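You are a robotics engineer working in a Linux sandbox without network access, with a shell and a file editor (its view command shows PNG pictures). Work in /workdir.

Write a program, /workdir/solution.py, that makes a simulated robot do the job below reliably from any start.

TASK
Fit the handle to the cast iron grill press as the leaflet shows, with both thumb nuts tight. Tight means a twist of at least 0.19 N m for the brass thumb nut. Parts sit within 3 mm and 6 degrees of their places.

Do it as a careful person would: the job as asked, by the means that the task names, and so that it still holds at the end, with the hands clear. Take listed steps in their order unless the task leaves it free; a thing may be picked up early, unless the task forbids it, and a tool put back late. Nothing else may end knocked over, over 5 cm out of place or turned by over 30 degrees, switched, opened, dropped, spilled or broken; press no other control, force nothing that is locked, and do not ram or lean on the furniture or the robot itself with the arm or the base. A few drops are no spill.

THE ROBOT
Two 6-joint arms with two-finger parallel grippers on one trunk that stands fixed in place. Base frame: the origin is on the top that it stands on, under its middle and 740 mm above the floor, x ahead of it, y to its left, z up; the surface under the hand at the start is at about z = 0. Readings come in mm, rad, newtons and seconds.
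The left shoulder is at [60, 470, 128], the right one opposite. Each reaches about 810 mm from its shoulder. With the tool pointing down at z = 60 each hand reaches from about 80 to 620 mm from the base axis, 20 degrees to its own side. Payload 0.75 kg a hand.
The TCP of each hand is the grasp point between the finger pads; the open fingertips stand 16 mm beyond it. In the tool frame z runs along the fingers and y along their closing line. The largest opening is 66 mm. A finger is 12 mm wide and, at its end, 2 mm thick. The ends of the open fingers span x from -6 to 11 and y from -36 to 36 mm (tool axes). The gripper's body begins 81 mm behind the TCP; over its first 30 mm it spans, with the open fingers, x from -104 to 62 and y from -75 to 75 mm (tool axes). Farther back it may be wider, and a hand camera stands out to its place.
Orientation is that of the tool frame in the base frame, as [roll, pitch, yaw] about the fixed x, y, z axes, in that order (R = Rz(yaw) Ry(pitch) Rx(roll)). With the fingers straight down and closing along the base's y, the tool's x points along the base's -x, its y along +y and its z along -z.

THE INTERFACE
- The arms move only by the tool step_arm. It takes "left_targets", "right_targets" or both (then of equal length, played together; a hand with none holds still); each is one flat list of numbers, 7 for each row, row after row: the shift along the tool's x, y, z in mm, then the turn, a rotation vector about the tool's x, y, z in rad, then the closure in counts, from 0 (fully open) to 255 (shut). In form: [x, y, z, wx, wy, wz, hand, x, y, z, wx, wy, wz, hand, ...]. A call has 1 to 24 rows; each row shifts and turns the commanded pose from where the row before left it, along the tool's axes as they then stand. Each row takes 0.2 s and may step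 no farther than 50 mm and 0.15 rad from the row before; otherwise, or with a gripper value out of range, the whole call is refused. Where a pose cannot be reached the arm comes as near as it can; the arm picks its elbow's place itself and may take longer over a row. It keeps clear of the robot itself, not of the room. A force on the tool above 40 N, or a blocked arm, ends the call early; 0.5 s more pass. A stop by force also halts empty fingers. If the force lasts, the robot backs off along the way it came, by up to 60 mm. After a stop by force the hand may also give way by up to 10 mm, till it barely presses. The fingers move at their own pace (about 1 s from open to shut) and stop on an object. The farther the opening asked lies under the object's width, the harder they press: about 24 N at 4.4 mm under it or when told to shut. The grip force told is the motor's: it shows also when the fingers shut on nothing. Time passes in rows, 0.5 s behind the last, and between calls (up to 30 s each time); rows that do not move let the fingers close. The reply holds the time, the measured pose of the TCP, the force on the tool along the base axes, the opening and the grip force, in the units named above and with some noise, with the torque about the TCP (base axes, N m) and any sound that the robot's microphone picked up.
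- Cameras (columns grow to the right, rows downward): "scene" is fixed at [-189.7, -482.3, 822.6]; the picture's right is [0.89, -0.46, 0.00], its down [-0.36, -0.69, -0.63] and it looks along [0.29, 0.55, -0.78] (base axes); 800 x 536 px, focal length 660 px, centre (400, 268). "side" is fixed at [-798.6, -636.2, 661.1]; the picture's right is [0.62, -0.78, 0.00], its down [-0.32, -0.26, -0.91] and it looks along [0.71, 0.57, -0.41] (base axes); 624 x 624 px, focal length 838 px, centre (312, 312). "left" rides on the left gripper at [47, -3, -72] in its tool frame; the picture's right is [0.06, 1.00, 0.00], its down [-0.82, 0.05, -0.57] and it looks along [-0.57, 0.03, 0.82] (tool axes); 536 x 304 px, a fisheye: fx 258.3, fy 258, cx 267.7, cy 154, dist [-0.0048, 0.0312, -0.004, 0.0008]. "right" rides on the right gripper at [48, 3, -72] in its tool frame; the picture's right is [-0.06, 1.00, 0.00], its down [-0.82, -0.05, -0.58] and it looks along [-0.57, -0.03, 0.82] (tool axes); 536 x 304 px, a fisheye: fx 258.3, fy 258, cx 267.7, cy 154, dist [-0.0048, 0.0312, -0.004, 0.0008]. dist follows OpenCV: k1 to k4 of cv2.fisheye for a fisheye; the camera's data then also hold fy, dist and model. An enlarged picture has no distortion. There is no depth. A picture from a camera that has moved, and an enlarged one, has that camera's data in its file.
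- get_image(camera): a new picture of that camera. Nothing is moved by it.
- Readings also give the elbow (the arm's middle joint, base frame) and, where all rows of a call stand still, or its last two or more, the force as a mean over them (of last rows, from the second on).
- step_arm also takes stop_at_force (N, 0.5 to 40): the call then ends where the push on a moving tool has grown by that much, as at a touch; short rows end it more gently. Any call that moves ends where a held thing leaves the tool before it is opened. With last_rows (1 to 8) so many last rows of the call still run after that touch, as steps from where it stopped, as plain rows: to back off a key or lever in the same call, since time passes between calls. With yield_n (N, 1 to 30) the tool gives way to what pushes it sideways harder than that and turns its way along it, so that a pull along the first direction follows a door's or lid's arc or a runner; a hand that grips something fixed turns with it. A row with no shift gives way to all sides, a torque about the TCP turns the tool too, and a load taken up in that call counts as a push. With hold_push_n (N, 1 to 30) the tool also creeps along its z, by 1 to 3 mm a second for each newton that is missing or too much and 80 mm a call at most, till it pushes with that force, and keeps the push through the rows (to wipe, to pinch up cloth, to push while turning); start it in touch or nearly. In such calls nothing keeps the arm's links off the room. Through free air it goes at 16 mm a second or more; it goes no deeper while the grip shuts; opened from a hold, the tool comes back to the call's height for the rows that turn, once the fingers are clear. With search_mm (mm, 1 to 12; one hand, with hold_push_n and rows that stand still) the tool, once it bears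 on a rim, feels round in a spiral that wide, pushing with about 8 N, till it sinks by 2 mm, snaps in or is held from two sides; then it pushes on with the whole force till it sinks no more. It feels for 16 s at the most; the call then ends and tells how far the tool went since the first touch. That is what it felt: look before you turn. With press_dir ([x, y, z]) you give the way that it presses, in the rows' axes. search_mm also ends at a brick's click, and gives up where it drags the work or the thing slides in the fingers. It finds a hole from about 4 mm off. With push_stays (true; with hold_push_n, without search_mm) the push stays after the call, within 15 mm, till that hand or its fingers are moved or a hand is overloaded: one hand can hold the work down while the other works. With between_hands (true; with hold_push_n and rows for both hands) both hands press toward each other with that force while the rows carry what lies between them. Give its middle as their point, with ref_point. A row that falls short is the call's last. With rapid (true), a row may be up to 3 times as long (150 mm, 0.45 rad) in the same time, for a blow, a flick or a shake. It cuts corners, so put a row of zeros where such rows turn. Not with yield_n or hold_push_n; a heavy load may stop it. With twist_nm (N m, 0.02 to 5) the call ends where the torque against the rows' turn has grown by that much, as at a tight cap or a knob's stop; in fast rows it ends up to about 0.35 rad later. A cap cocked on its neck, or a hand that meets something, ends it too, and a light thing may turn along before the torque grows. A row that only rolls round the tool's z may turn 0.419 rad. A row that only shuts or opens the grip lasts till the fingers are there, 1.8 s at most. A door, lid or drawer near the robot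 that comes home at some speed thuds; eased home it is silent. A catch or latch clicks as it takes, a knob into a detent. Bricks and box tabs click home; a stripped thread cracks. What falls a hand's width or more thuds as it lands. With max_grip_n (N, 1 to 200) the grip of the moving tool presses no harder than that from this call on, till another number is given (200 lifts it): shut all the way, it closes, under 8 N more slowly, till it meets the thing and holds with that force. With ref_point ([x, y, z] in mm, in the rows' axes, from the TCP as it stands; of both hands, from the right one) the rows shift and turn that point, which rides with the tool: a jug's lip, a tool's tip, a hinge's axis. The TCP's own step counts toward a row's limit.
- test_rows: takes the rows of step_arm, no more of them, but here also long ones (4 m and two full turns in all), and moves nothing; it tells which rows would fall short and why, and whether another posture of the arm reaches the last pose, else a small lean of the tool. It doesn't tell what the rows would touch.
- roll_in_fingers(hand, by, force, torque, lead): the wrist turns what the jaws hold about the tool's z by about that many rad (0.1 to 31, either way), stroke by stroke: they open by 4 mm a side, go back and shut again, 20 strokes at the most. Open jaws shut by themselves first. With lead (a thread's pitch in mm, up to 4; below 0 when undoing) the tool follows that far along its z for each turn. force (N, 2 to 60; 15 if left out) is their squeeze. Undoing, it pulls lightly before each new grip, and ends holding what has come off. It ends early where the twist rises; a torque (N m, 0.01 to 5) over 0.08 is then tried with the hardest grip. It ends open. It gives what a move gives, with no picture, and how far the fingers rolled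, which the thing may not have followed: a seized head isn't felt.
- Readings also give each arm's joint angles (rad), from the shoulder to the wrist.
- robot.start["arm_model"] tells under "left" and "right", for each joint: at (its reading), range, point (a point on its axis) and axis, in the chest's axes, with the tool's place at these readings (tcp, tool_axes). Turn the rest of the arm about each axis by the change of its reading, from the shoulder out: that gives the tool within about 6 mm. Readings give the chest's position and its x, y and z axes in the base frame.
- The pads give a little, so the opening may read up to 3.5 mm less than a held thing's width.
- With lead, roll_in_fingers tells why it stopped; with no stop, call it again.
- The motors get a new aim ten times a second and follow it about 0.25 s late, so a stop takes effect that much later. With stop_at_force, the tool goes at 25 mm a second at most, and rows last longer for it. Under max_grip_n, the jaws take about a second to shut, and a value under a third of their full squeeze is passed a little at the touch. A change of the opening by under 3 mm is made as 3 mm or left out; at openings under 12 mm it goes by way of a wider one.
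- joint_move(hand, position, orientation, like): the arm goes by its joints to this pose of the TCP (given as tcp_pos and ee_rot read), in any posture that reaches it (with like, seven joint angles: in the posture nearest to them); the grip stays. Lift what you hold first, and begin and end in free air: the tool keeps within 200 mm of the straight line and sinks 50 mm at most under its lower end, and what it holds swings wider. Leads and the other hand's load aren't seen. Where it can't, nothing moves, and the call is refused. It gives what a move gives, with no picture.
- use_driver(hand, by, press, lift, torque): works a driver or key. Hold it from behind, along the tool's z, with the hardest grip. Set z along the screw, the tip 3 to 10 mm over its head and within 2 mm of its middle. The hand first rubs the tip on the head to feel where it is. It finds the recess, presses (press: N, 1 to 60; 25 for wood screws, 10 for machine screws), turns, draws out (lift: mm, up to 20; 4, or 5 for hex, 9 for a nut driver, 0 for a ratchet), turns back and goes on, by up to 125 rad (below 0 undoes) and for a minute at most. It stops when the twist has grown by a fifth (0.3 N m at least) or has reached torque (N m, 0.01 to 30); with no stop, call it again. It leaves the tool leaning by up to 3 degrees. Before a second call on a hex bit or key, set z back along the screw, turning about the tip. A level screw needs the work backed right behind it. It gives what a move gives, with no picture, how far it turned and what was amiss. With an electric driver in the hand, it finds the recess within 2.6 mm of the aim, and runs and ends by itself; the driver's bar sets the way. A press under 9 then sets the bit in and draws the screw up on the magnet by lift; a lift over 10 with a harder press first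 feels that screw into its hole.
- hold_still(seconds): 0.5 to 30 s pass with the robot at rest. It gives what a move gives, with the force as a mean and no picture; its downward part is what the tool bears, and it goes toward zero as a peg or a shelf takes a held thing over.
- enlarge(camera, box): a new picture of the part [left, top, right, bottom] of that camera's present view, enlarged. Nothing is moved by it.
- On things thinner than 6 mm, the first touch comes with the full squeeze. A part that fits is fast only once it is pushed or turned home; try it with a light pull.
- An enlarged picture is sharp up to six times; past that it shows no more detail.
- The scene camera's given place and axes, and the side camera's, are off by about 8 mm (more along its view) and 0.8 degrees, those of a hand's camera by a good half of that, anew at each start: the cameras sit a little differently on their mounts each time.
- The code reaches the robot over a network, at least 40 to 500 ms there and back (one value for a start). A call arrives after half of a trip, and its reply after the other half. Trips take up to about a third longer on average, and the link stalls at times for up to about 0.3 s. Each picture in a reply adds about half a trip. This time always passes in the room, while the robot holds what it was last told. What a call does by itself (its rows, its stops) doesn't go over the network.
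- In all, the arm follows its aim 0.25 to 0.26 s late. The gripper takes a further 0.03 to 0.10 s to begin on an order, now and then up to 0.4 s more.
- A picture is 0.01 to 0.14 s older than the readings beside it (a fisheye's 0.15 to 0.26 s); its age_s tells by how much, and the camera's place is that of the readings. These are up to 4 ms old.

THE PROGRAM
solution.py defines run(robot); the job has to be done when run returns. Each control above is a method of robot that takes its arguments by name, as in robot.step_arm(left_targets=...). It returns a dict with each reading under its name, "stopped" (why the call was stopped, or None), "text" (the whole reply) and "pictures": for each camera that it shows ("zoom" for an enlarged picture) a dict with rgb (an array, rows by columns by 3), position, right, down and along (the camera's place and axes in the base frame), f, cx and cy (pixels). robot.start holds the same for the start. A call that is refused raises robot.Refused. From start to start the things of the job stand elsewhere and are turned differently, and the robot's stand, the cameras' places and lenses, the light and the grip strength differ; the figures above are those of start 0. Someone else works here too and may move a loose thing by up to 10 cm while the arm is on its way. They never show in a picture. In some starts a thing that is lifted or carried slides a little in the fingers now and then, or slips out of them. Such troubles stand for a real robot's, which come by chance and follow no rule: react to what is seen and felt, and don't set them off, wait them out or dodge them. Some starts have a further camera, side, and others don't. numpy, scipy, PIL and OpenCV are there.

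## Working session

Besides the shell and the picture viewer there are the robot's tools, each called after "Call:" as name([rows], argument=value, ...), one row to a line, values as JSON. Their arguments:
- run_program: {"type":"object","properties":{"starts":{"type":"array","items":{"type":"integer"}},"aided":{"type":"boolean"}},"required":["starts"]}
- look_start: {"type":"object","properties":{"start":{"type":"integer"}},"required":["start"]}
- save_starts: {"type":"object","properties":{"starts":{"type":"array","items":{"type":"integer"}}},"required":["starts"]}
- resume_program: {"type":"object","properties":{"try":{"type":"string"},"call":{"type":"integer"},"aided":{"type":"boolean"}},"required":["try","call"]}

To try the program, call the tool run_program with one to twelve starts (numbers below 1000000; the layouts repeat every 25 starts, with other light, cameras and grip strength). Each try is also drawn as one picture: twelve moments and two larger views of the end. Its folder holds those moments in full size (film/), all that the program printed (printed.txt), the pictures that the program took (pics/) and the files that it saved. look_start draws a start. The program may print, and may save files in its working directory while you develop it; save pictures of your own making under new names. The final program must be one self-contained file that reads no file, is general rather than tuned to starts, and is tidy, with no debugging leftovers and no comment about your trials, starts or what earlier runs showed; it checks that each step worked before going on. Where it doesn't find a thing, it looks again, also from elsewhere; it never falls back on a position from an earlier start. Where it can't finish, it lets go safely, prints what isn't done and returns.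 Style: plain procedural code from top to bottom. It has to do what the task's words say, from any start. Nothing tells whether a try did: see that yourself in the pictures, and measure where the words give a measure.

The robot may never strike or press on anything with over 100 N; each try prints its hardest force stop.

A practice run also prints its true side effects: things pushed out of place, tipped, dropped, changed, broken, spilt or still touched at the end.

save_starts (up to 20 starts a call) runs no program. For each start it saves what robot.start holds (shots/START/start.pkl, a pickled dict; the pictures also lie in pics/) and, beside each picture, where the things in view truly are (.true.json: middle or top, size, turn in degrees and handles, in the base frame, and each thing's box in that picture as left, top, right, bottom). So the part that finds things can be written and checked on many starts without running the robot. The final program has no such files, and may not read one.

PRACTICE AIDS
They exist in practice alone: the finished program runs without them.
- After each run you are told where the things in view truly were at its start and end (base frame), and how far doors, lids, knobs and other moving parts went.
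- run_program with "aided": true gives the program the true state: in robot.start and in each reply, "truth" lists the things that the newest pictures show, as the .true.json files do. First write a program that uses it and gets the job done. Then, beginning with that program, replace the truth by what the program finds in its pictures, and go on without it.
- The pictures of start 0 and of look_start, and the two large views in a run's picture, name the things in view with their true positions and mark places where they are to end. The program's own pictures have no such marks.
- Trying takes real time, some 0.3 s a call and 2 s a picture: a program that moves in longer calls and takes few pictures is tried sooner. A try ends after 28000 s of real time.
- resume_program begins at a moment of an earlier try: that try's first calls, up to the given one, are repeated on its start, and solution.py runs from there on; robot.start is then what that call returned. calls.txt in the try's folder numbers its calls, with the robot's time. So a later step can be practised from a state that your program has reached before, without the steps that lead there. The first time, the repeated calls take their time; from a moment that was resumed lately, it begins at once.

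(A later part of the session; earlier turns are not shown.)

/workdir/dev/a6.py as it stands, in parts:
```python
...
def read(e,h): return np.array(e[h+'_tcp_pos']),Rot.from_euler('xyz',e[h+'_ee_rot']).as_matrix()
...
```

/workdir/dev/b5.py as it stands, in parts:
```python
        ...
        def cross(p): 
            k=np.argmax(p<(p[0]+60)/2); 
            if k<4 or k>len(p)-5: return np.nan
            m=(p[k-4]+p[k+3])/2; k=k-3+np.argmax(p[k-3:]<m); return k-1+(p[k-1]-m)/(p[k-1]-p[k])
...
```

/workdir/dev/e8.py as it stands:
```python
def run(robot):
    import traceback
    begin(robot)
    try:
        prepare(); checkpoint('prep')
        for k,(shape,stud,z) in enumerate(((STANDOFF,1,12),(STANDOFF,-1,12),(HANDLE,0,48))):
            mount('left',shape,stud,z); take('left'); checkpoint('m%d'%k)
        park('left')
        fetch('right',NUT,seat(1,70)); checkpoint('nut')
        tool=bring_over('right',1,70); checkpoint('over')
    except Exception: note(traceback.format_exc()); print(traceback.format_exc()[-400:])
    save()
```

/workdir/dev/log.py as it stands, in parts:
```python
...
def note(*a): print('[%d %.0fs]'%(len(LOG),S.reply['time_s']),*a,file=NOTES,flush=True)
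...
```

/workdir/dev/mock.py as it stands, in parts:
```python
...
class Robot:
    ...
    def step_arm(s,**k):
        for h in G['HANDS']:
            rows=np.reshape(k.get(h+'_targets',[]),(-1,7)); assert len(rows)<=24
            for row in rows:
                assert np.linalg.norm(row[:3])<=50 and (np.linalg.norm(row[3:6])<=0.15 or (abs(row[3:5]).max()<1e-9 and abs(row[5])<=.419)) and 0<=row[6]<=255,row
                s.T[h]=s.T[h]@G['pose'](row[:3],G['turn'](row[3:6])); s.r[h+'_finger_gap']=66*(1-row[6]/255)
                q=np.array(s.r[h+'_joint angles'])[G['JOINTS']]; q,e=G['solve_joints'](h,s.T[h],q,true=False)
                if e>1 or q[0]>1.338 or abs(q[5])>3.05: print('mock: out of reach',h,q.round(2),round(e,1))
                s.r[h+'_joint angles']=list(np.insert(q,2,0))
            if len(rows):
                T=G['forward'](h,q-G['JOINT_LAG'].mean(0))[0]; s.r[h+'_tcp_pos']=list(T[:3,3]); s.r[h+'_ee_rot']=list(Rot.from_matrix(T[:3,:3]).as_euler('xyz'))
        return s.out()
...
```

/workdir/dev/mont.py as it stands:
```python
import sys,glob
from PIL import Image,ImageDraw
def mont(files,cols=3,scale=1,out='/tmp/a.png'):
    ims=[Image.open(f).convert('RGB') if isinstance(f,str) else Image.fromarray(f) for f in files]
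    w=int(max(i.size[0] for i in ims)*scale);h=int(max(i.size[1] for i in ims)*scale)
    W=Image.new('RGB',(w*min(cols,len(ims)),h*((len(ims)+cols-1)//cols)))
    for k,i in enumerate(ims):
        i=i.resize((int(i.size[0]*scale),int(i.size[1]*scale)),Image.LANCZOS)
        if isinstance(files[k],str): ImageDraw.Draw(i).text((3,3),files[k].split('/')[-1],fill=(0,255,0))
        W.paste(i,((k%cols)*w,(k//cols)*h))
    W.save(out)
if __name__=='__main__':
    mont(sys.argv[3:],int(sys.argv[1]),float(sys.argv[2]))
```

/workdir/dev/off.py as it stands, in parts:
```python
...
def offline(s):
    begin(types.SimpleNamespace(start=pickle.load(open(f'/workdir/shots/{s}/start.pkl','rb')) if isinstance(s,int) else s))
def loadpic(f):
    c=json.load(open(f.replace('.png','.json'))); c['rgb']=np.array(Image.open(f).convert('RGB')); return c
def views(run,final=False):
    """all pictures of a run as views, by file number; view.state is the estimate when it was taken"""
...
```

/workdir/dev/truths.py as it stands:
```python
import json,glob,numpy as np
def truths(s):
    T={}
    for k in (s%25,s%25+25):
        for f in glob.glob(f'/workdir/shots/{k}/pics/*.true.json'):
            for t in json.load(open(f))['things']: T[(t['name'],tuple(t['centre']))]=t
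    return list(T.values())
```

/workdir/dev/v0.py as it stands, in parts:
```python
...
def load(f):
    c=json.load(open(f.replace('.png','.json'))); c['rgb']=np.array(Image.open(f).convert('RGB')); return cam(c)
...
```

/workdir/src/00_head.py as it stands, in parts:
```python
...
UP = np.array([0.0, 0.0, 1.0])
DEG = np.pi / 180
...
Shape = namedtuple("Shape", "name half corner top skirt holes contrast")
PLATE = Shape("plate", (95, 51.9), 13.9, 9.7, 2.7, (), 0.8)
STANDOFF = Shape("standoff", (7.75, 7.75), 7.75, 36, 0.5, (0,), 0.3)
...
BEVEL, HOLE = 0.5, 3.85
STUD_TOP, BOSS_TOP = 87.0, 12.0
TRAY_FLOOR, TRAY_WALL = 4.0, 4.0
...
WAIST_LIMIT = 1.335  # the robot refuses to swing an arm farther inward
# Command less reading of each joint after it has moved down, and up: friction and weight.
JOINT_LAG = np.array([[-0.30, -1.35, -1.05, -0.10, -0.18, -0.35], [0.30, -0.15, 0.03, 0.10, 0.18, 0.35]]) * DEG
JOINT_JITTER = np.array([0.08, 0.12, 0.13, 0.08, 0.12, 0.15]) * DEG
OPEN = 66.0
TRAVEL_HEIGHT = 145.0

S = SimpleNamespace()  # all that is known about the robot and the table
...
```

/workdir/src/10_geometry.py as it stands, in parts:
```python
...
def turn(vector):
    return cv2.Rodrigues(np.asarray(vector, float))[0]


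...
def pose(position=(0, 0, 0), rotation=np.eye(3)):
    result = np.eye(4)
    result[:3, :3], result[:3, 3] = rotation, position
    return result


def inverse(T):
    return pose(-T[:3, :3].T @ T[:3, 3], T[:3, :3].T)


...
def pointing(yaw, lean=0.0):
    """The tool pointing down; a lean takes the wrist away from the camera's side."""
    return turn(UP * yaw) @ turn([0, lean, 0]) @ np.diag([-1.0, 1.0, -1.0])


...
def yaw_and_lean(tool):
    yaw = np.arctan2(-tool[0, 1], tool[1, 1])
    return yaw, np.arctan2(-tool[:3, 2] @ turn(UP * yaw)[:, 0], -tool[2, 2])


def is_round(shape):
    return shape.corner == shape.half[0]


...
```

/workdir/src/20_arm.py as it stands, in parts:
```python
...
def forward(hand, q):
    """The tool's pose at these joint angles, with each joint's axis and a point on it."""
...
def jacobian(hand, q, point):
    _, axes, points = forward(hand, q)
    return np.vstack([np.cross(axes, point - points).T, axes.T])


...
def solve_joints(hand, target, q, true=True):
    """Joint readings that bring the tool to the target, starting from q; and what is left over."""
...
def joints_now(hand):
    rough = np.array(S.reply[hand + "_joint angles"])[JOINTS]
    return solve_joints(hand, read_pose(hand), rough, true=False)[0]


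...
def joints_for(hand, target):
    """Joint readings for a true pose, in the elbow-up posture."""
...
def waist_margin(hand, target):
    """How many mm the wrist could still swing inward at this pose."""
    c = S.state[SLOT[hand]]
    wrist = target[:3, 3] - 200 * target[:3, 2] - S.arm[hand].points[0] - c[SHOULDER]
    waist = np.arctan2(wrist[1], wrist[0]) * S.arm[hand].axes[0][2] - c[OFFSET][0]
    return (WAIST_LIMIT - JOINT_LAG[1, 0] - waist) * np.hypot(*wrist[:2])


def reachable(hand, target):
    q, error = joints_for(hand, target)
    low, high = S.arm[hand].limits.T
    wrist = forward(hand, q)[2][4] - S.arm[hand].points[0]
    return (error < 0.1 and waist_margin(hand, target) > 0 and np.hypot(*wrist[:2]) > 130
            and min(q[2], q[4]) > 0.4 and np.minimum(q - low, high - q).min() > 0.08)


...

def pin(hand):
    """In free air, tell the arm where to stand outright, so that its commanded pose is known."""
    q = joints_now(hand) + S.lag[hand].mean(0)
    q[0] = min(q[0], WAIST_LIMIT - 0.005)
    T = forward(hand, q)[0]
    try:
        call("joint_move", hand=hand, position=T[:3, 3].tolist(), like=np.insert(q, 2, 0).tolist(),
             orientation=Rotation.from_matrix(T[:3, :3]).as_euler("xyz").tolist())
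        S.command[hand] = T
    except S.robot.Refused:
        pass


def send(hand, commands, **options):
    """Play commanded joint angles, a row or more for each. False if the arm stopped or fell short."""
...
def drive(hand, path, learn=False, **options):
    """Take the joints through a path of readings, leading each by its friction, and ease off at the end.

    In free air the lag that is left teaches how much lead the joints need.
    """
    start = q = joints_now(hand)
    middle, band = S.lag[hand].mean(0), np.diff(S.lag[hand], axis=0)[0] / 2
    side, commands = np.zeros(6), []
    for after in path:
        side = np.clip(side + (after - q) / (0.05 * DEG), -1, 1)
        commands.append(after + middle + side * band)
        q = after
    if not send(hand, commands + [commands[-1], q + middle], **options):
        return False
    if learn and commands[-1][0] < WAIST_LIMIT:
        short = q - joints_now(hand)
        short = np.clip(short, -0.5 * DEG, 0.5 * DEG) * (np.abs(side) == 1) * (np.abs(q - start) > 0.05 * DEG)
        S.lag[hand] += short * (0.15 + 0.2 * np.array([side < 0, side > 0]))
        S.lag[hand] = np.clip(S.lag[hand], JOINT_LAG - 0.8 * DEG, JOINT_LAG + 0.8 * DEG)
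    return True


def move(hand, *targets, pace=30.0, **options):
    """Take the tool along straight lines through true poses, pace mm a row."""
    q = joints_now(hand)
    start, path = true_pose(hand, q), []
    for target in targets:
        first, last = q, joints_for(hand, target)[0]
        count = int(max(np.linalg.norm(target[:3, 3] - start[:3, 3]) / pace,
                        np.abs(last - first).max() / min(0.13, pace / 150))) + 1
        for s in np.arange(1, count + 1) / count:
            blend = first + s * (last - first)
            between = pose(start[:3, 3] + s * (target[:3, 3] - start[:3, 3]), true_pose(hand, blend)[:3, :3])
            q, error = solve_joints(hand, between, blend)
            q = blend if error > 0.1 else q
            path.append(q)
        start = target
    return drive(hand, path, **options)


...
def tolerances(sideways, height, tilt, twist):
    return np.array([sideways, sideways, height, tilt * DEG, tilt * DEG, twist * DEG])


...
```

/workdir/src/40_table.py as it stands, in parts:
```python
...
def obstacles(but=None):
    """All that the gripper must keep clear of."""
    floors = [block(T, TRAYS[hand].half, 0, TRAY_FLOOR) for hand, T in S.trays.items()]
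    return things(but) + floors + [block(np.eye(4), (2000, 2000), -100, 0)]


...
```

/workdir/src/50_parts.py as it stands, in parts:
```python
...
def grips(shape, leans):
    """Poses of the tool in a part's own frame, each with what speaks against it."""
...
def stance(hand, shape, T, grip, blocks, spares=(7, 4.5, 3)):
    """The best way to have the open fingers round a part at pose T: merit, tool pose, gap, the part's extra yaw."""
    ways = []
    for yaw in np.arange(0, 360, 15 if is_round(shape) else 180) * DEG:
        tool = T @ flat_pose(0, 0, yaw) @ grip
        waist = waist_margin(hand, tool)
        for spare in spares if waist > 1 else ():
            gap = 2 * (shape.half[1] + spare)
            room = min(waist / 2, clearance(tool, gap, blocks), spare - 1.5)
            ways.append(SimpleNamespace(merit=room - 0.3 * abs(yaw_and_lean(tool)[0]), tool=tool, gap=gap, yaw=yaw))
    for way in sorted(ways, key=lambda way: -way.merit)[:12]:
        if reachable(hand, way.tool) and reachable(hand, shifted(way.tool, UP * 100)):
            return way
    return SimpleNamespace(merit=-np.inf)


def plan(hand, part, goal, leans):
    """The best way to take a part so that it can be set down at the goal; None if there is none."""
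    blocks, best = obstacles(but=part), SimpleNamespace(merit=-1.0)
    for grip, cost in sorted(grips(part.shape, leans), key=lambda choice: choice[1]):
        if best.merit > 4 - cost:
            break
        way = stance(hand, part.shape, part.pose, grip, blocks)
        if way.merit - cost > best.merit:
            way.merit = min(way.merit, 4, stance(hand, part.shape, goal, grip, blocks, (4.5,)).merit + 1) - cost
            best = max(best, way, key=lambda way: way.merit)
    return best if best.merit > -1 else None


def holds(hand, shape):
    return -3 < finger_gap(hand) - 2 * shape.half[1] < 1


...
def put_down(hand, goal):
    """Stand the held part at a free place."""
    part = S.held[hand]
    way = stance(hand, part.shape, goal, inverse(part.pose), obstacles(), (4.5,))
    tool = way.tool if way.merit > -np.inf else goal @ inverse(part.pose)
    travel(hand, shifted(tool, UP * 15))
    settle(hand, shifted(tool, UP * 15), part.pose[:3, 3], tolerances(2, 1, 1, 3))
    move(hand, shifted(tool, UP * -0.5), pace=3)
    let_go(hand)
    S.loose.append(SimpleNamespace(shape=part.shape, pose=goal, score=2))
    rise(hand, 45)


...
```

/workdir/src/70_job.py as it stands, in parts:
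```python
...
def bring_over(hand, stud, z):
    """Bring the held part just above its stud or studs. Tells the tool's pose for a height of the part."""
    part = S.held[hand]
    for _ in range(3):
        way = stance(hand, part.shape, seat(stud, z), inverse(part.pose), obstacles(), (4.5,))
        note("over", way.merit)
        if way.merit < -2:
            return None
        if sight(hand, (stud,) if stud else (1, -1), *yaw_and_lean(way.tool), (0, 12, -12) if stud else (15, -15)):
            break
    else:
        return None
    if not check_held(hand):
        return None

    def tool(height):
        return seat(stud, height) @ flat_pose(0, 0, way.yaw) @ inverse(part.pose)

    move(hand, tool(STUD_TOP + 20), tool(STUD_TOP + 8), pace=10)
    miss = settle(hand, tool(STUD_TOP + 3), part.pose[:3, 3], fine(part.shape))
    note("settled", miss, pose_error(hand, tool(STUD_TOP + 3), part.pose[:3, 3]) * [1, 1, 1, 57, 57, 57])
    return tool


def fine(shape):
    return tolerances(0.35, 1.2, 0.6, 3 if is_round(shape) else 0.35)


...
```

```bash
cd /workdir/dev; cat > c9.py <<'E'
from off import *
offline(0); P=S.arm['left'].points; print(np.linalg.norm(np.diff(P,axis=0),axis=1),P)
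def info(h,q):
    T=forward(h,q)[0]; J=jacobian(h,q,T[:3,3]); Ji=np.linalg.inv(J); s=np.array([.4]*3+[.12*DEG]*3)
    return np.sqrt(((Ji*s)**2).sum(1))/DEG
for run,n in (('014_start1',104),('014_start12',105),('014_start1',89)):
    V=views(run); S.reply=S.L['log'][n]['r']; q=joints_now('left'); print(q,info('left',q))
offline(0)
for x,y in ((200,-70),(200,-30),(200,15),(200,50),(200,72),(263,16)):
    q,e=joints_for('right',pose([x,y,95],pointing(0))); print(x,y,q,round(e,2),info('right',q))
E
timeout 550 python3 c9.py; ls b*.py; head -50 b4.py
```

```text
[ 48.   305.88 199.99 100.   104.73] [[ 60.  470.  -48. ]
 [ 60.  470.    0. ]
 [166.  328.3 249.5]
 [283.6 171.  287.2]
 [342.5  92.4 306. ]
 [340.9  94.2 201.3]]
[1.28 0.61 1.04 0.04 1.66 0.21] [0.06 0.15 0.25 0.11 0.21 0.13]
[1.26 0.86 0.62 0.1  1.51 2.34] [0.06 0.27 0.52 0.13 0.36 0.14]
[1.28 0.2  2.   0.24 0.97 1.16] [0.09 0.1  0.14 0.15 0.17 0.2 ]
200 -70 [1.23 0.29 1.64 0.   1.22 1.23] 0.01 [0.08 0.11 0.16 0.13 0.18 0.17]
200 -30 [1.26 0.41 1.45 0.   1.28 1.26] 0.01 [0.07 0.11 0.18 0.13 0.19 0.16]
200 15 [1.29 0.56 1.2  0.   1.38 1.29] 0.0 [0.07 0.13 0.22 0.12 0.21 0.15]
200 50 [1.31 0.7  0.95 0.   1.49 1.31] 0.0 [0.06 0.16 0.29 0.12 0.24 0.14]
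200 72 [1.32 0.82 0.73 0.   1.59 1.32] 0.0 [0.06 0.21 0.4  0.12 0.29 0.13]
263 16 [1.18 0.65 1.04 0.   1.45 1.17] 0.0 [0.06 0.14 0.26 0.12 0.22 0.14]
b1.py
b2.py
b3.py
b4.py
b5.py
b6.py
b7.py
b8.py
from off import *
from scipy.optimize import least_squares
data=[]
for s in (16,17):
    L=pickle.load(open(f'/workdir/runs/011_start{s}/log.pkl','rb')); offline(s); S.state=L['state']
    ents=[e for e in L['log'] if e['name']=='enlarge']; files=sorted(glob.glob(f'/workdir/runs/011_start{s}/pics/*zoom.png'))
    for e,f in zip(ents,files):
        if e['args']['box']!=[148,40,388,280]: continue
        h=e['args']['camera']; S.reply=e['last']; v=make_view(loadpic(f),h)
        g=v.rgb.mean(2); m=ndimage.gaussian_filter(g,.8)
        lab,n=ndimage.label(m<85); pts=[]
        for side in (-1,1):
            l=lab[400,3 if side<0 else -4] or lab[230,3 if side<0 else -4]
            c=max(cv2.findContours((lab==l).astype(np.uint8),cv2.RETR_EXTERNAL,cv2.CHAIN_APPROX_NONE)[0],key=len)[:,0].astype(float)
            c=c[(c[:,0]>4)&(c[:,0]<531)&(c[:,1]<330)&(side*(c[:,0]-268)>0)]
            top=c[np.argmin(c[:,1]+.2*side*c[:,0])]; c=c[(np.abs(c[:,0]-top[0])<70)&(c[:,1]>top[1]-3)]
            gx,gy=ndimage.sobel(m,1),ndimage.sobel(m,0); nn=unit(np.c_[sample(gx,c[None])[0],sample(gy,c[None])[0]])
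            o,ok,_=find_edges(v.log.mean(2),c,nn,2,.3); pts.append((c+nn*o[:,None])[ok])
        data.append((s,h,v,pts,camera_on_tool(h,S.state),S.mount[h]))
keys=sorted({(d[0],d[1]) for d in data})
def poly(p,g,side):
    x1,z1,x2,z2,t,ux,uy,lx,ly,y0=p
    g=g+2*y0
    return np.array([[ux,side*(g/2+uy),-24],[x1,side*(g/2+t),z1],[x1,side*g/2,z1],[x2,side*g/2,z2],[lx,side*(g/2+ly),-44]])
def res(x,full=False):
    r=[]
    p=x[:10]
    for s,h,v,pts,M,M0 in data:
        k=keys.index((s,h)); C=inverse(shifted(M,x[10+3*k:13+3*k]))
        for side,c in zip((-1,1),pts):
            uv=pixels(v,apply(C,poly(p,v.gap,side))); a,b=uv[:-1],uv[1:]
            t=np.clip(((c[:,None]-a)*(b-a)).sum(2)/((b-a)**2).sum(1),0,1)
            r.append(np.linalg.norm(c[:,None]-a-t[...,None]*(b-a),axis=2).min(1))
    return np.concatenate(r+[10*x[10:].reshape(4,3).mean(0)])
x=np.r_[6,16,-6,16,1.5,15,25,-15,1,0,np.zeros(12)]
for fs in (10,3,.5): x=least_squares(res,x,loss='soft_l1',f_scale=fs,max_nfev=40,bounds=(np.r_[0,10,-12,10,.5,0,5,-40,-5,-2,[-4]*12],np.r_[12,22,0,22,3,50,60,10,12,2,[4]*12])).x
print('geom x1,z1,x2,z2,t,ux,uy,lx,ly,y0',x[:10],'median res',np.median(res(x)),np.mean(res(x)<1))
for k,key in enumerate(keys):
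    d=[d for d in data if d[:2]==key][0]; print(key,'ekf',d[4][:3,3]-d[5][:3,3],'finger-ekf',x[10+3*k:13+3*k],'total',d[4][:3,3]-d[5][:3,3]+x[10+3*k:13+3*k], 'nominal',d[5][:3,3])
ims=[]
for s,h,v,pts,M,M0 in data[::2]:
    k=keys.index((s,h)); C=inverse(shifted(M,x[10+3*k:13+3*k])); im=v.rgb.astype(np.uint8).copy()
    for side in(-1,1): cv2.polylines(im,[(pixels(v,apply(C,poly(x[:10],v.gap,side)))*16).astype(np.int32)],False,(0,255,0),1,cv2.LINE_AA,4)
    ims.append(im)
mont(ims,4,.75)
```

```bash
cd /workdir/dev; cat > d1.py <<'E'
from off import *
D=[]
for ri,run in enumerate(sorted(glob.glob('/workdir/runs/01[34]_*'))):
    L=pickle.load(open(run+'/log.pkl','rb')); st=dict(L['start']); st['pictures']={c:loadpic(f'{run}/pics/000_{c}.png') for c in ('left','right','scene')}; offline(st); L=L['log']
    for i,e in enumerate(L):
        if e['name']!='step_arm' or e['r']['stopped']: continue
        h='left' if 'left_targets' in e['args'] else 'right'; rows=np.reshape(e['args'][h+'_targets'],(-1,7))
        if len(rows)<5 or len(rows)==24 or np.abs(rows[-2,:6]).max()>1e-6: continue
        S.reply=e['r']; q=joints_now(h); T=e['cmd'][h]; cs=[solve_joints(h,T,q,true=False)[0]]
        for r in rows[::-1][:4]:
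            T=T@inverse(pose(r[:3],turn(r[3:6]))); cs.append(solve_joints(h,T,q,true=False)[0])
        v=cs[2]-cs[3]; v2=cs[3]-cs[4]
        T,axes,P=forward(h,q)
        lev=lambda j,d:axes[j]@np.cross(UP,d)
        F=[[lev(j,P[2]-P[1])/300*(j<=1),lev(j,P[4]-P[2])/300*(j<=2),lev(j,T[:3,2]),lev(j,T[:3,0])] for j in range(6)]
        D.append(dict(run=ri,h=h,lag=(cs[1]-q)/DEG,v=v/DEG,v2=v2/DEG,F=np.array(F),q=q))
pickle.dump(D,open('/tmp/D.pkl','wb')); print(len(D))
for j in range(6):
    d=[x for x in D if abs(x['v'][j])>0.25 and x['v'][j]*x['v2'][j]>0 and x['q'][0]<1.32]
    s=np.array([np.sign(x['v'][j]) for x in d]); F=np.array([x['F'][j] for x in d]); y=np.array([x['lag'][j] for x in d]); v=np.array([x['v'][j] for x in d])
    for name,A in (('const',np.c_[s*0+1,s]),('grav',np.c_[s*0+1,s,F]),('+fric',np.c_[s*0+1,s,F,s*np.abs(F[:,:2].sum(1))]),('+v',np.c_[s*0+1,s,F,s*np.abs(F[:,:2].sum(1)),v])):
        c=np.linalg.lstsq(A,y,rcond=1e-6)[0]; r=y-A@c; print(j,len(d),name,c,'rms %.3f'%r.std())
    k=np.array([x['run']*2+(x['h']=='left') for x in d]); rr=r.copy()
    for u in set(k):
        m=k==u; B=np.c_[s[m]*0+1,s[m]]; rr[m]-=B@np.linalg.lstsq(B,r[m],rcond=None)[0]
    print('    per-arm fit rms %.3f'%rr.std(), 'F mean',F.mean(0),'sd',F.std(0))
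E
timeout 550 python3 d1.py
```

```text
414
0 262 const [-0.01  0.28] rms 0.236
0 262 grav [-0.01  0.28  0.    0.    0.    0.  ] rms 0.236
0 262 +fric [-0.01  0.28  0.    0.    0.    0.    0.  ] rms 0.236
0 262 +v [-0.01  0.27  0.    0.    0.    0.    0.    0.01] rms 0.236
    per-arm fit rms 0.198 F mean [0. 0. 0. 0.] sd [0. 0. 0. 0.]
1 340 const [-0.77  0.49] rms 0.437
1 340 grav [-0.27  0.61 -0.97 -0.2  -0.72  0.17] rms 0.238
1 340 +fric [-0.48  0.24 -0.94 -0.07 -0.37  0.08  0.3 ] rms 0.210
1 340 +v [-0.47  0.18 -0.97 -0.08 -0.36  0.08  0.32  0.01] rms 0.208
    per-arm fit rms 0.182 F mean [ 0.27  0.98 -0.01 -0.26] sd [0.43 0.03 0.16 0.62]
2 386 const [-0.55  0.54] rms 0.341
2 386 grav [ 1.16  0.53  0.   -1.73 -0.01  0.02] rms 0.338
2 386 +fric [ 3.71 -3.19 -0.   -4.3  -0.02  0.02  3.77] rms 0.331
2 386 +v [ 3.74 -3.2   0.   -4.33 -0.03  0.02  3.77  0.  ] rms 0.331
    per-arm fit rms 0.287 F mean [ 0.    0.98 -0.   -0.25] sd [0.   0.02 0.17 0.62]
3 236 const [0.1 0.2] rms 0.135
3 236 grav [-0.01  0.12 -0.    0.   -0.61  0.04] rms 0.124
3 236 +fric [-0.01  0.12 -0.    0.   -0.61  0.04  0.  ] rms 0.124
3 236 +v [ 0.01  0.09 -0.   -0.   -0.5   0.01  0.    0.03] rms 0.122
    per-arm fit rms 0.108 F mean [ 0.    0.   -0.21 -0.52] sd [0.   0.   0.16 0.43]
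4 372 const [-0.03  0.16] rms 0.258
4 372 grav [-0.04  0.13 -0.    0.   -0.31 -0.03] rms 0.251
4 372 +fric [-0.04  0.13 -0.    0.   -0.31 -0.03  0.  ] rms 0.251
4 372 +v [-0.02  0.16  0.    0.   -0.38 -0.02  0.   -0.02] rms 0.250
    per-arm fit rms 0.228 F mean [ 0.    0.    0.   -0.23] sd [0.   0.   0.16 0.64]
5 349 const [-0.    0.39] rms 0.244
5 349 grav [  -0.      0.39    0.     -0.   1312.18    1.38] rms 0.243
5 349 +fric [  -0.      0.39    0.     -0.   1312.18    1.38    0.  ] rms 0.243
5 349 +v [   0.      0.27   -0.     -0.   1369.26    1.15    0.      0.03] rms 0.236
    per-arm fit rms 0.210 F mean [ 0.  0. -0.  0.] sd [0.   0.   0.   0.03]
```

```bash
cd /workdir/dev; cat > d2.py <<'E'
from off import *
D=[]
for ri,run in enumerate(sorted(glob.glob('/workdir/runs/014_*'))):
    L=pickle.load(open(run+'/log.pkl','rb')); st=dict(L['start']); st['pictures']={c:loadpic(f'{run}/pics/000_{c}.png') for c in ('left','right','scene')}; offline(st); L=L['log']
    for i,e in enumerate(L):
        if e['name']!='step_arm' or e['r']['stopped']: continue
        h='left' if 'left_targets' in e['args'] else 'right'
        if len(e['args'][h+'_targets'])==24*7: continue
        S.reply=e['r']; q=joints_now(h); c=solve_joints(h,e['cmd'][h],q,true=False)[0]; T,axes,P=forward(h,q)
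        J=jacobian(h,q,T[:3,3]); tau=J.T@np.r_[np.array(e['r'][h+'_force'])/1000,e['r'][h+'_torque']]
        lev=lambda j,d:axes[j]@np.cross(UP,d)
        D.append((c-q,tau,[[lev(j,P[2]-P[1])/300*(j<=1),lev(j,P[4]-P[2])/300*(j<=2),lev(j,T[:3,2])] for j in range(6)]))
lag,tau,F=(np.array(x) for x in zip(*D))
for j in range(6):
    A=np.c_[lag[:,j],lag[:,j]*0+1,F[:,j]]; c=np.linalg.lstsq(A,tau[:,j],rcond=1e-5)[0]; print(j,c,'rms',(tau[:,j]-A@c).std().round(3),tau[:,j].std().round(3))
E
timeout 550 python3 d2.py
```

```text
0 [-27.72   0.     0.     0.     0.  ] rms 0.3 0.303
1 [-77.05  -1.76  -1.15   1.25   0.19] rms 1.059 1.103
2 [-16.26   0.06   0.    -0.16   0.51] rms 1.49 1.494
3 [-12.55   0.     0.     0.     0.04] rms 0.122 0.125
4 [-112.28    0.01    0.      0.     -0.02] rms 0.904 1.072
5 [-4.74 -0.    0.    0.   91.62] rms 0.042 0.044
```

```bash
cd /workdir && python3 - <<'E'
s=open('src/00_head.py').read()
s=s.replace('13.9, 9.7, 2.7, (), 0.8)','13.9, 9, 2, (), 0.8)').replace('STUD_TOP, BOSS_TOP = 87.0, 12.0','STUD_TOP, BOSS_TOP = 86.4, 16.0')
a=s.index('# Command less'); b=s.index('JOINT_JITTER')
s=s[:a]+'''# Command less reading of each joint after it has moved down, and up: friction and weight.
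# It changes as the upper arm reaches out and as the tool leans.
JOINT_LAG = np.array([[-0.30, -1.08, -1.08, -0.12, -0.18, -0.37], [0.30, -0.02, -0.02, 0.12, 0.14, 0.37]]) * DEG
LAG_BY_REACH = np.array([[0, -1.24, 0, 0, 0, 0], [0, -0.64, 0, 0, 0, 0]]) * DEG
LAG_BY_LEAN = np.array([0, -0.37, 0, -0.6, -0.3, 0]) * DEG
'''+s[b:]
open('src/00_head.py','w').write(s)
s=open('src/20_arm.py').read()
s=s.replace('''def pin(hand):''','''def lag_at(hand, q):
    """The middle and half the width of the band of commands within which friction holds each joint at q."""
    T, axes, points = forward(hand, q)
    reach, lean = axes[1] @ np.cross(UP, points[2] - points[1]) / 300, axes @ np.cross(UP, T[:3, 2])
    low, high = S.lag[hand] + LAG_BY_REACH * reach + LAG_BY_LEAN * lean
    return (high + low) / 2, (high - low) / 2


def pin(hand):''')
s=s.replace('''    q = joints_now(hand) + S.lag[hand].mean(0)
''','''    q = joints_now(hand) + lag_at(hand, joints_now(hand))[0]
''')
a=s.index('    start = q = joints_now(hand)\n    middle, band'); b=s.index('def move(')
s=s[:a]+'''    q, side, commands = joints_now(hand), np.zeros(6), []
    for after in path:
        side = np.clip(side + (after - q) / (0.05 * DEG), -1, 1)
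        middle, band = lag_at(hand, after)
        commands.append(after + middle + side * band)
        q = after
    if not send(hand, commands + [commands[-1], q + middle], **options):
        return False
    if learn and commands[-1][0] < WAIST_LIMIT:
        short = np.clip(q - joints_now(hand), -0.5 * DEG, 0.5 * DEG) * ((np.abs(side) == 1) | (band > 0.45 * DEG))
        S.lag[hand] += short * (0.2 + 0.2 * np.array([side < 0, side > 0]))
        S.lag[hand] = np.clip(S.lag[hand], JOINT_LAG - 0.8 * DEG, JOINT_LAG + 0.8 * DEG)
    return True


'''+s[b:]
s=s.replace('''def reachable(''','''def stretch(hand, target):
    """By how many mm the wrist is farther from the shoulder than where the arm moves finely."""
    return max(0, np.linalg.norm(target[:3, 3] - 200 * target[:3, 2] - S.arm[hand].points[1] - S.chest) - 490)


def reachable(''')
open('src/20_arm.py','w').write(s)
s=open('src/50_parts.py').read()
s=s.replace('''            ways.append(SimpleNamespace(merit=room - 0.3 * abs(yaw_and_lean(tool)[0]), tool=tool, gap=gap, yaw=yaw))''','''            ways.append(SimpleNamespace(room=room, merit=min(room, 4) - cost, tool=tool, gap=gap, yaw=yaw))''')
s=s.replace('''        waist = waist_margin(hand, tool)
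''','''        waist, cost = waist_margin(hand, tool), 0.3 * abs(yaw_and_lean(tool)[0]) + stretch(hand, tool) / 50
''')
s=s.replace("return SimpleNamespace(merit=-np.inf)","return SimpleNamespace(room=-np.inf, merit=-np.inf)")
a=s.index('def plan('); b=s.index('def holds(')
s=s[:a]+'''def plan(hand, part, goal, leans):
    """The best way to take a part so that it can be set down at the goal; None if there is none."""
    blocks, best, merit = obstacles(but=part), None, -np.inf
    for grip, cost in sorted(grips(part.shape, leans), key=lambda choice: choice[1]):
        taking = stance(hand, part.shape, part.pose, grip, blocks)
        if taking.room > 0 and taking.merit + 3 - cost > merit:
            setting = stance(hand, part.shape, goal, grip, blocks, (4.5,))
            if setting.room > 0 and taking.merit + setting.merit - cost > merit:
                best, merit = taking, taking.merit + setting.merit - cost
        if merit > 6.9 - cost:
            break
    return best


'''+s[b:]
s=s.replace("tool = way.tool if way.merit > -np.inf else","tool = way.tool if way.room > -np.inf else")
open('src/50_parts.py','w').write(s)
s=open('src/70_job.py').read()
s=s.replace("if way.merit < -2:","if way.room < -2:").replace("tolerances(0.35, 1.2, 0.6, 3 if is_round(shape) else 0.35)","tolerances(0.4, 1.8, 0.7, 3 if is_round(shape) else 0.4)").replace("STUD_TOP + 3)","STUD_TOP + 4)").replace("tool(STUD_TOP + 8), pace=10","tool(STUD_TOP + 6), pace=7")
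s=s.replace('''note("over", way.merit)''','''note("over", round(way.room, 1), round(way.merit, 1), np.degrees(yaw_and_lean(way.tool)) if way.room > -99 else "")''')
open('src/70_job.py','w').write(s)
E
sed -i 's/(STANDOFF,1,12),(STANDOFF,-1,12),(HANDLE,0,48)/(STANDOFF,1,16),(STANDOFF,-1,16),(HANDLE,0,52)/; s/seat(1,70)/seat(1,74)/; s/1,70)/1,74)/' dev/e8.py
sed -i "s/q-G\['JOINT_LAG'\].mean(0)/q-G['lag_at'](h,q)[0]/" dev/mock.py
dev/mk.sh dev/e8.py && time timeout 300 python3 dev/mock.py 12 && grep 'pick\|over\|stage' /tmp/mock/notes.txt | cut -c1-220
```

```text
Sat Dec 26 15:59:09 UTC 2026
mock ran to its end after 129 moves
[86 0s] pick standoff 4.0 [ -6. -24.] 29.5 1 [0. 0. 0.]
[91 0s] over 3.0 2.4 [-70.43 -24.  ]
[111 0s] pick standoff 4.0 [4. 6.] 29.5 1 [0. 0. 0.]
[116 0s] over 3.0 2.9 [19.57  6.  ]
[136 0s] pick handle 3.5 [-86. -12.] 44 1 [0. 0. 0.]
[141 0s] over 3.0 2.3 [-70.43 -12.  ]
[168 0s] pick nut 3.7 [61.  0.] 37.0 1 [0. 0. 0.]
[173 0s] over 3.0 3.0 [4.57 0.  ]
[181 0s] CHECKPOINT over call 181
real	0m14.652s
user	0m14.454s
sys	0m0.236s
```

Call:
run_program(starts=[1,12], aided=true)

```text
start 1: the program ran to its end; ended at 641 s after 347 calls; force stops 0; side effects: none; picture: runs/015_start1/film.png
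truly, at the start (base frame, mm): grill press plate middle [193.0, -34.0, 44.0], turned -93.0 degrees; wooden press handle middle [128.0, 215.0, 15.0], turned 169.0 degrees; steel standoff middle [127.0, 126.0, 22.0], turned 118.0 degrees; steel standoff middle [230.0, 111.0, 18.0], turned -17.0 degrees; brass thumb nut middle [77.0, -226.0, 12.0], turned -66.0 degrees; brass thumb nut middle [122.0, -273.0, 12.0], turned 89.0 degrees; grill press leaflet middle [381.0, 2.0, 133.0], turned -87.0 degrees; press nut tray middle [135.0, -265.0, 7.0], turned -90.0 degrees; press handle tray middle [135.0, 185.0, 7.0], turned -90.0 degrees
truly, at the end (base frame, mm): grill press plate middle [193.0, -34.0, 44.0], turned -93.0 degrees; wooden press handle middle [173.0, -45.0, 27.0], turned 153.0 degrees; steel standoff middle [196.0, 14.0, 34.0], turned 116.0 degrees; steel standoff middle [191.0, -82.0, 34.0], turned -106.0 degrees; brass thumb nut middle [77.0, -226.0, 12.0], turned -66.0 degrees; brass thumb nut middle [122.0, -273.0, 12.0], turned 89.0 degrees; grill press leaflet middle [381.0, 2.0, 133.0], turned -87.0 degrees; press nut tray middle [135.0, -265.0, 7.0], turned -90.0 degrees; press handle tray middle [135.0, 185.0, 7.0], turned -90.0 degrees
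Traceback (most recent call last):
  File "solution.py", line 1200, in run
    mount('left',shape,stud,z); take('left'); checkpoint('m%d'%k)
    ~~~~~^^^^^^^^^^^^^^^^^^^^^
  File "solution.py", line 1143, in mount
    raise Unfinished(f"the {shape.name} did not go on")
<run_path>.Unfinished: the handle did not go on

start 12: the program ran to its end; ended at 515 s after 250 calls; force stops 0; side effects: gp handle is still touched; picture: runs/015_start12/film.png
truly, at the start (base frame, mm): grill press plate middle [208.0, -57.0, 44.0], turned -71.0 degrees; wooden press handle middle [206.0, 188.0, 15.0], turned -86.0 degrees; steel standoff middle [278.0, 163.0, 18.0], turned 174.0 degrees; steel standoff middle [143.0, 100.0, 22.0], turned -176.0 degrees; brass thumb nut middle [204.0, -217.0, 12.0], turned -179.0 degrees; brass thumb nut middle [127.0, -264.0, 12.0], turned -128.0 degrees; grill press leaflet middle [439.0, -43.0, 133.0], turned -89.0 degrees; press handle tray middle [171.0, 185.0, 7.0], turned -86.0 degrees; press nut tray middle [182.0, -268.0, 7.0], turned -95.0 degrees
truly, at the end (base frame, mm): grill press plate middle [208.0, -57.0, 44.0], turned -71.0 degrees; wooden press handle middle [244.0, -32.0, 221.0], turned 36.0 degrees; steel standoff middle [193.0, -12.0, 34.0], turned -177.0 degrees; steel standoff middle [223.0, -103.0, 34.0], turned -98.0 degrees; brass thumb nut middle [204.0, -217.0, 12.0], turned -179.0 degrees; brass thumb nut middle [127.0, -264.0, 12.0], turned -128.0 degrees; grill press leaflet middle [439.0, -43.0, 133.0], turned -89.0 degrees; press nut tray middle [182.0, -268.0, 7.0], turned -95.0 degrees; press handle tray middle [171.0, 185.0, 7.0], turned -86.0 degrees
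Traceback (most recent call last):
  File "solution.py", line 1200, in run
    mount('left',shape,stud,z); take('left'); checkpoint('m%d'%k)
    ~~~~~^^^^^^^^^^^^^^^^^^^^^
  File "solution.py", line 1143, in mount
    raise Unfinished(f"the {shape.name} did not go on")
<run_path>.Unfinished: the handle did not go on
```

```bash
cd /workdir; for s in 1 12; do sed -n '/CHECKPOINT prep/,$p' runs/015_start$s/notes.txt | grep -v '^ \|^Trace\|plate left True\|plate right True\|look' | cut -c1-130 | head -52; done
```

```text
[78 175s] CHECKPOINT prep call 78
[86 189s] pick standoff 4.0 [ 0. 12.] 29.5 0.92 [-0.56 -0.25  2.18]
[88 193s]   down True [-0.07 -0.2  -0.06  0.    0.   -0.  ]
[91 198s] held 0.98 113 0 0 [ 0.19  0.02 -1.   -0.01 -0.29 -0.  ] 14.8
[91 198s] over 3.0 2.7 [-2.19 12.29]
[96 204s] stud 1 True 0.9 72 0.6 [ 0.23 -0.23 -0.05]
[97 204s] held 0.97 111 0 0 [ 0.15 -0.13  0.37  0.08  0.1  -0.  ] 14.8
[102 215s] settled 0.5426455648680966 [-0.21 -0.04 -0.33 -0.13  0.14 -0.18]
[103 217s] entered [ 0.56 -0.02 -1.39 -0.49 -0.56  2.86] [-1.6, 4.0, -1.1]
[104 222s] lowered [-0.39  1.05 -1.37 -0.07 -0.16 -0.14] [1.3, -2.8, 1.1]
[107 227s] CHECKPOINT m0 call 107
[114 238s] pick standoff 4.0 [ -0. -18.] 29.5 0.74 [-1.45  0.14  1.12]
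[120 249s]   down True [-0.11 -0.79 -0.11 -0.   -0.   -0.  ]
[122 253s]    <step_arm> ['stopped in row 5 (left hand): the held thing left the tool; the commanded pose is now the measured one'
[136 279s] pick standoff 4.0 [ -0. -18.] 29.5 0.74 [-1.35  0.67  1.  ]
[139 286s]   down True [ 0.58 -0.52 -0.04 -0.   -0.    0.  ]
[142 290s] held 0.93 99 0 0 [ 1.22 -0.12 -0.83  0.1  -0.92  0.  ] 14.6
[142 290s] over 3.0 1.7 [-107.14  -17.08]
[147 299s] stud -1 True 0.81 52 0.3 [ 0.06 -0.12 -0.1 ]
[148 299s] held 0.95 101 0 0 [ 0.11 -0.06 -0.18 -0.07  0.36  0.  ] 14.6
[152 308s] settled 0.9645902613507805 [-0.17  0.35  0.4   0.22 -0.38 -1.66]
[153 310s] entered [-0.09 -0.63  1.33 -0.53 -0.25  0.07] [1.3, -2.4, 0.4]
[154 314s] lowered [-0.38 -1.12 -0.91 -0.31 -0.13  0.05] [0.8, -2.2, 2.3]
[157 319s] CHECKPOINT m1 call 157
[177 358s] pick handle 3.9 [-10.05  12.  ] 44 0.86 [ 0.48 -0.3   0.17]
[179 362s]   down True [ 0.06 -0.26  0.41 -0.    0.   -0.  ]
[182 367s] held 0.85 227 0 0 [-0.23  0.05  0.06  0.03  0.01  0.18] 29.1
[182 367s] over 3.0 2.4 [87.7  12.01]
[187 375s] stud 1 True 0.97 32 0.9 [-0.15  0.43  0.61]
[191 380s] stud -1 False 1.0 1 0.3 [-0.12  0.03 -0.08]
[194 386s] plate left False 0.64 88 3.2 [-0.81  0.2  -0.38 -0.25  2.35 -1.86] [ 2.46 -2.24 -4.67] [100.74 181.28] 90.22
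[194 386s] over 3.0 2.4 [87.5  12.01]
[198 394s] stud 1 True 0.95 53 0.5 [0.14 0.23 0.34]
[202 399s] stud -1 False 0.0 0 0.0 [0. 0. 0.]
[205 405s] over 3.0 2.4 [87.48 12.01]
[209 413s] stud 1 True 0.97 62 0.4 [0.15 0.03 0.5 ]
[213 418s] stud -1 False 1.0 23 0.4 [-0.09 -0.11  0.01]
[216 424s] over 3.0 2.4 [87.52 12.01]
[220 432s] stud 1 True 0.95 38 0.4 [-0.13  0.31 -0.08]
[224 437s] stud -1 False 0.96 23 0.4 [ 0.01 -0.24  0.25]
[227 443s] over 3.0 2.4 [87.57 12.01]
[231 451s] stud 1 True 0.98 55 0.6 [0.17 0.22 0.42]
[235 456s] stud -1 False 1.0 4 0.4 [-0.08 -0.15  0.07]
[238 462s] over 3.0 2.4 [87.58 12.01]
[242 470s] stud 1 True 0.96 46 0.4 [-0.02  0.31  0.01]
[246 475s] stud -1 False 1.0 6 0.8 [-0.03 -0.43  0.26]
[249 481s] over 3.0 2.4 [87.63 12.01]
[253 488s] stud 1 True 0.98 63 0.3 [-0.09  0.21 -0.05]
[257 493s] stud -1 False 0.97 29 0.6 [ 0.15 -0.46  0.37]
[260 499s] over 3.0 2.4 [87.67 12.01]
[261 502s]    <joint_move> ['stopped (left hand): the held thing left the tool; the commanded pose is now the measured one'] stopp
[264 507s] stud 1 True 0.97 63 0.5 [0.13 0.22 0.14]
[79 171s] CHECKPOINT prep call 79
[87 185s] pick standoff 4.0 [ 0. 24.] 29.5 0.98 [ 0.4  -0.1   2.28]
[90 190s]   down True [-0.14 -0.09 -0.1   0.    0.   -0.  ]
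[93 194s] held 0.99 109 0 0 [ 0.18 -0.35 -1.02  0.21 -0.22  0.  ] 14.5
[93 194s] over 3.0 1.8 [79.01 24.22]
[98 201s] stud 1 True 0.98 64 0.7 [ 0.42  0.2  -0.1 ]
[99 201s] held 0.95 105 0 0 [ 0.01 -0.18  0.18  0.14 -0.    0.  ] 14.5
[109 218s] settled 0.9126832826133648 [-0.03  0.36  0.24  0.04 -0.04 -0.13]
[110 220s] entered [-0.44 -0.47 -0.12 -0.67  0.25  0.89] [-1.0, 1.6, -3.5]
[111 225s] lowered [-1.31  0.11 -1.41  0.16 -0.03 -0.01] [4.1, -6.7, 2.0]
[114 230s] CHECKPOINT m0 call 114
[128 254s] pick standoff 4.0 [-0. -0.] 29.5 0.73 [-0.62  0.57  1.99]
[130 258s]   down True [ 0.13  0.05  0.22 -0.   -0.    0.  ]
[133 262s] held 0.94 109 0 0 [-0.37 -0.5   0.05  0.27 -0.62  0.  ] 14.4
[133 262s] over 3.0 2.5 [4.18 0.62]
[138 268s] stud -1 True 0.91 59 0.3 [-0.04 -0.13 -0.09]
[139 268s] held 0.86 100 0 0 [ 0.2   0.04 -0.21 -0.    0.16  0.  ] 14.4
[141 273s] settled 0.5742860722499565 [ 0.11 -0.14  0.31 -0.37  0.16  0.04]
[142 275s] entered [ 0.35 -0.09 -1.68 -0.07  0.19  0.15] [1.0, -2.1, 0.4]
[143 280s] lowered [-0.14  0.48 -0.83 -0.07 -0.01  0.01] [0.4, -3.5, 1.5]
[146 285s] CHECKPOINT m1 call 146
[153 300s] pick handle 3.6 [-85.62  -6.  ] 44 0.89 [1.52 1.84 0.21]
[156 305s]   down True [ 0.52  0.51  0.13 -0.   -0.    0.  ]
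[159 309s] held 0.79 213 -25 0 [ 0.73  0.38 -1.17 -0.03  0.51  0.03] 29.0
[159 309s] over 3.0 1.4 [-70.78  -5.49]
[163 317s] plate left False 1.0 22 0.4 [-1.2  -0.24 -0.32  2.17  1.05  1.04] [ 4.07  1.14 -4.6 ] [210.36 -57.41] -70.7
[166 323s] over 2.6 2.1 [-85.64  -5.49]
[169 331s] plate left False 0.88 22 0.5 [-1.31 -0.21 -0.56  2.14  0.93  0.89] [ 4.09  1.21 -4.71] [140.09 179.64] -85.57
[172 337s] over 2.1 0.4 [-70.72  -5.49]
[175 343s] plate left False 1.0 21 0.7 [-1.06 -0.3  -0.28  2.26  0.99  1.17] [ 3.99  1.09 -4.41] [208.28 -59.39] -70.76
[178 350s] over 2.6 2.2 [-85.64  -5.49]
[181 358s] plate left False 0.8 20 0.5 [-1.27 -0.1  -0.53  2.16  0.88  0.95] [ 4.05  1.19 -4.69] [140.21 179.8 ] -85.55
[184 365s] over 2.0 0.3 [-70.74  -5.49]
[187 371s] plate left False 1.0 22 0.6 [-1.03 -0.23 -0.29  2.31  1.01  1.13] [ 4.03  1.14 -4.55] [208.05 -59.81] -70.76
[190 377s] over 2.7 2.2 [-85.67  -5.49]
[193 386s] plate left False 0.88 22 0.5 [-1.3   0.   -0.6   2.2   0.85  0.98] [ 4.05  1.21 -4.78] [140.32 179.72] -85.62
[196 392s] over 1.7 0.0 [-70.78  -5.49]
[199 399s] plate left False 1.0 21 0.8 [-0.98 -0.2  -0.31  2.35  0.87  1.25] [ 3.99  1.13 -4.51] [207.48 -59.83] -70.81
[202 405s] over 2.6 2.2 [-85.7   -5.49]
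[205 413s] plate left False 0.92 22 0.7 [-1.29  0.14 -0.7   2.21  0.78  0.96] [ 4.04  1.23 -4.83] [140.46 178.84] -85.61
[208 419s] over 1.8 0.1 [-70.77  -5.49]
[211 427s] plate left False 1.0 21 0.9 [-0.93 -0.15 -0.33  2.31  0.82  1.33] [ 3.98  1.14 -4.56] [207.74 -60.  ] -70.81
[214 433s] over 2.7 2.3 [-85.76  -5.49]
[217 442s] plate left False 0.88 22 0.6 [-1.26  0.21 -0.71  2.19  0.78  0.91] [ 4.06  1.23 -4.88] [140.57 179.13] -85.62
[220 448s] over 1.5 -0.2 [-70.89  -5.49]
[223 455s] plate left False 1.0 21 0.6 [-0.86 -0.15 -0.35  2.35  0.77  1.16] [ 4.03  1.17 -4.67] [207.07 -60.14] -70.93
[226 461s] over 2.9 2.5 [-85.77  -5.49]
[229 470s] plate left False 0.8 20 0.6 [-1.34  0.23 -0.8   2.22  0.64  0.91] [ 4.06  1.24 -4.91] [141.31 177.83] -85.67
[232 476s] over 1.4 -0.2 [-70.89  -5.49]
[235 482s] plate left False 1.0 20 0.8 [-0.92 -0.04 -0.39  2.38  0.75  1.34] [ 4.    1.17 -4.68] [207.05 -60.63] -70.91
[238 488s] over 2.7 2.3 [-85.83  -5.49]
[241 496s] plate left False 0.88 22 0.6 [-1.27  0.36 -0.85  2.23  0.75  0.85] [ 4.06  1.25 -4.97] [140.63 178.78] -85.66
```

```bash
cd /workdir/dev; cat > d3.py <<'E'
from off import *
ims=[]
for run,ns in (('015_start1',(182,186,187,190,191,194)),('015_start12',(159,163,166))):
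    V=views(run)
    ims+=[v.file for v in V.values() if v.e['n'] in ns]
mont(ims,3,0.8)
E
timeout 550 python3 d3.py
```

```text
(no output)
```

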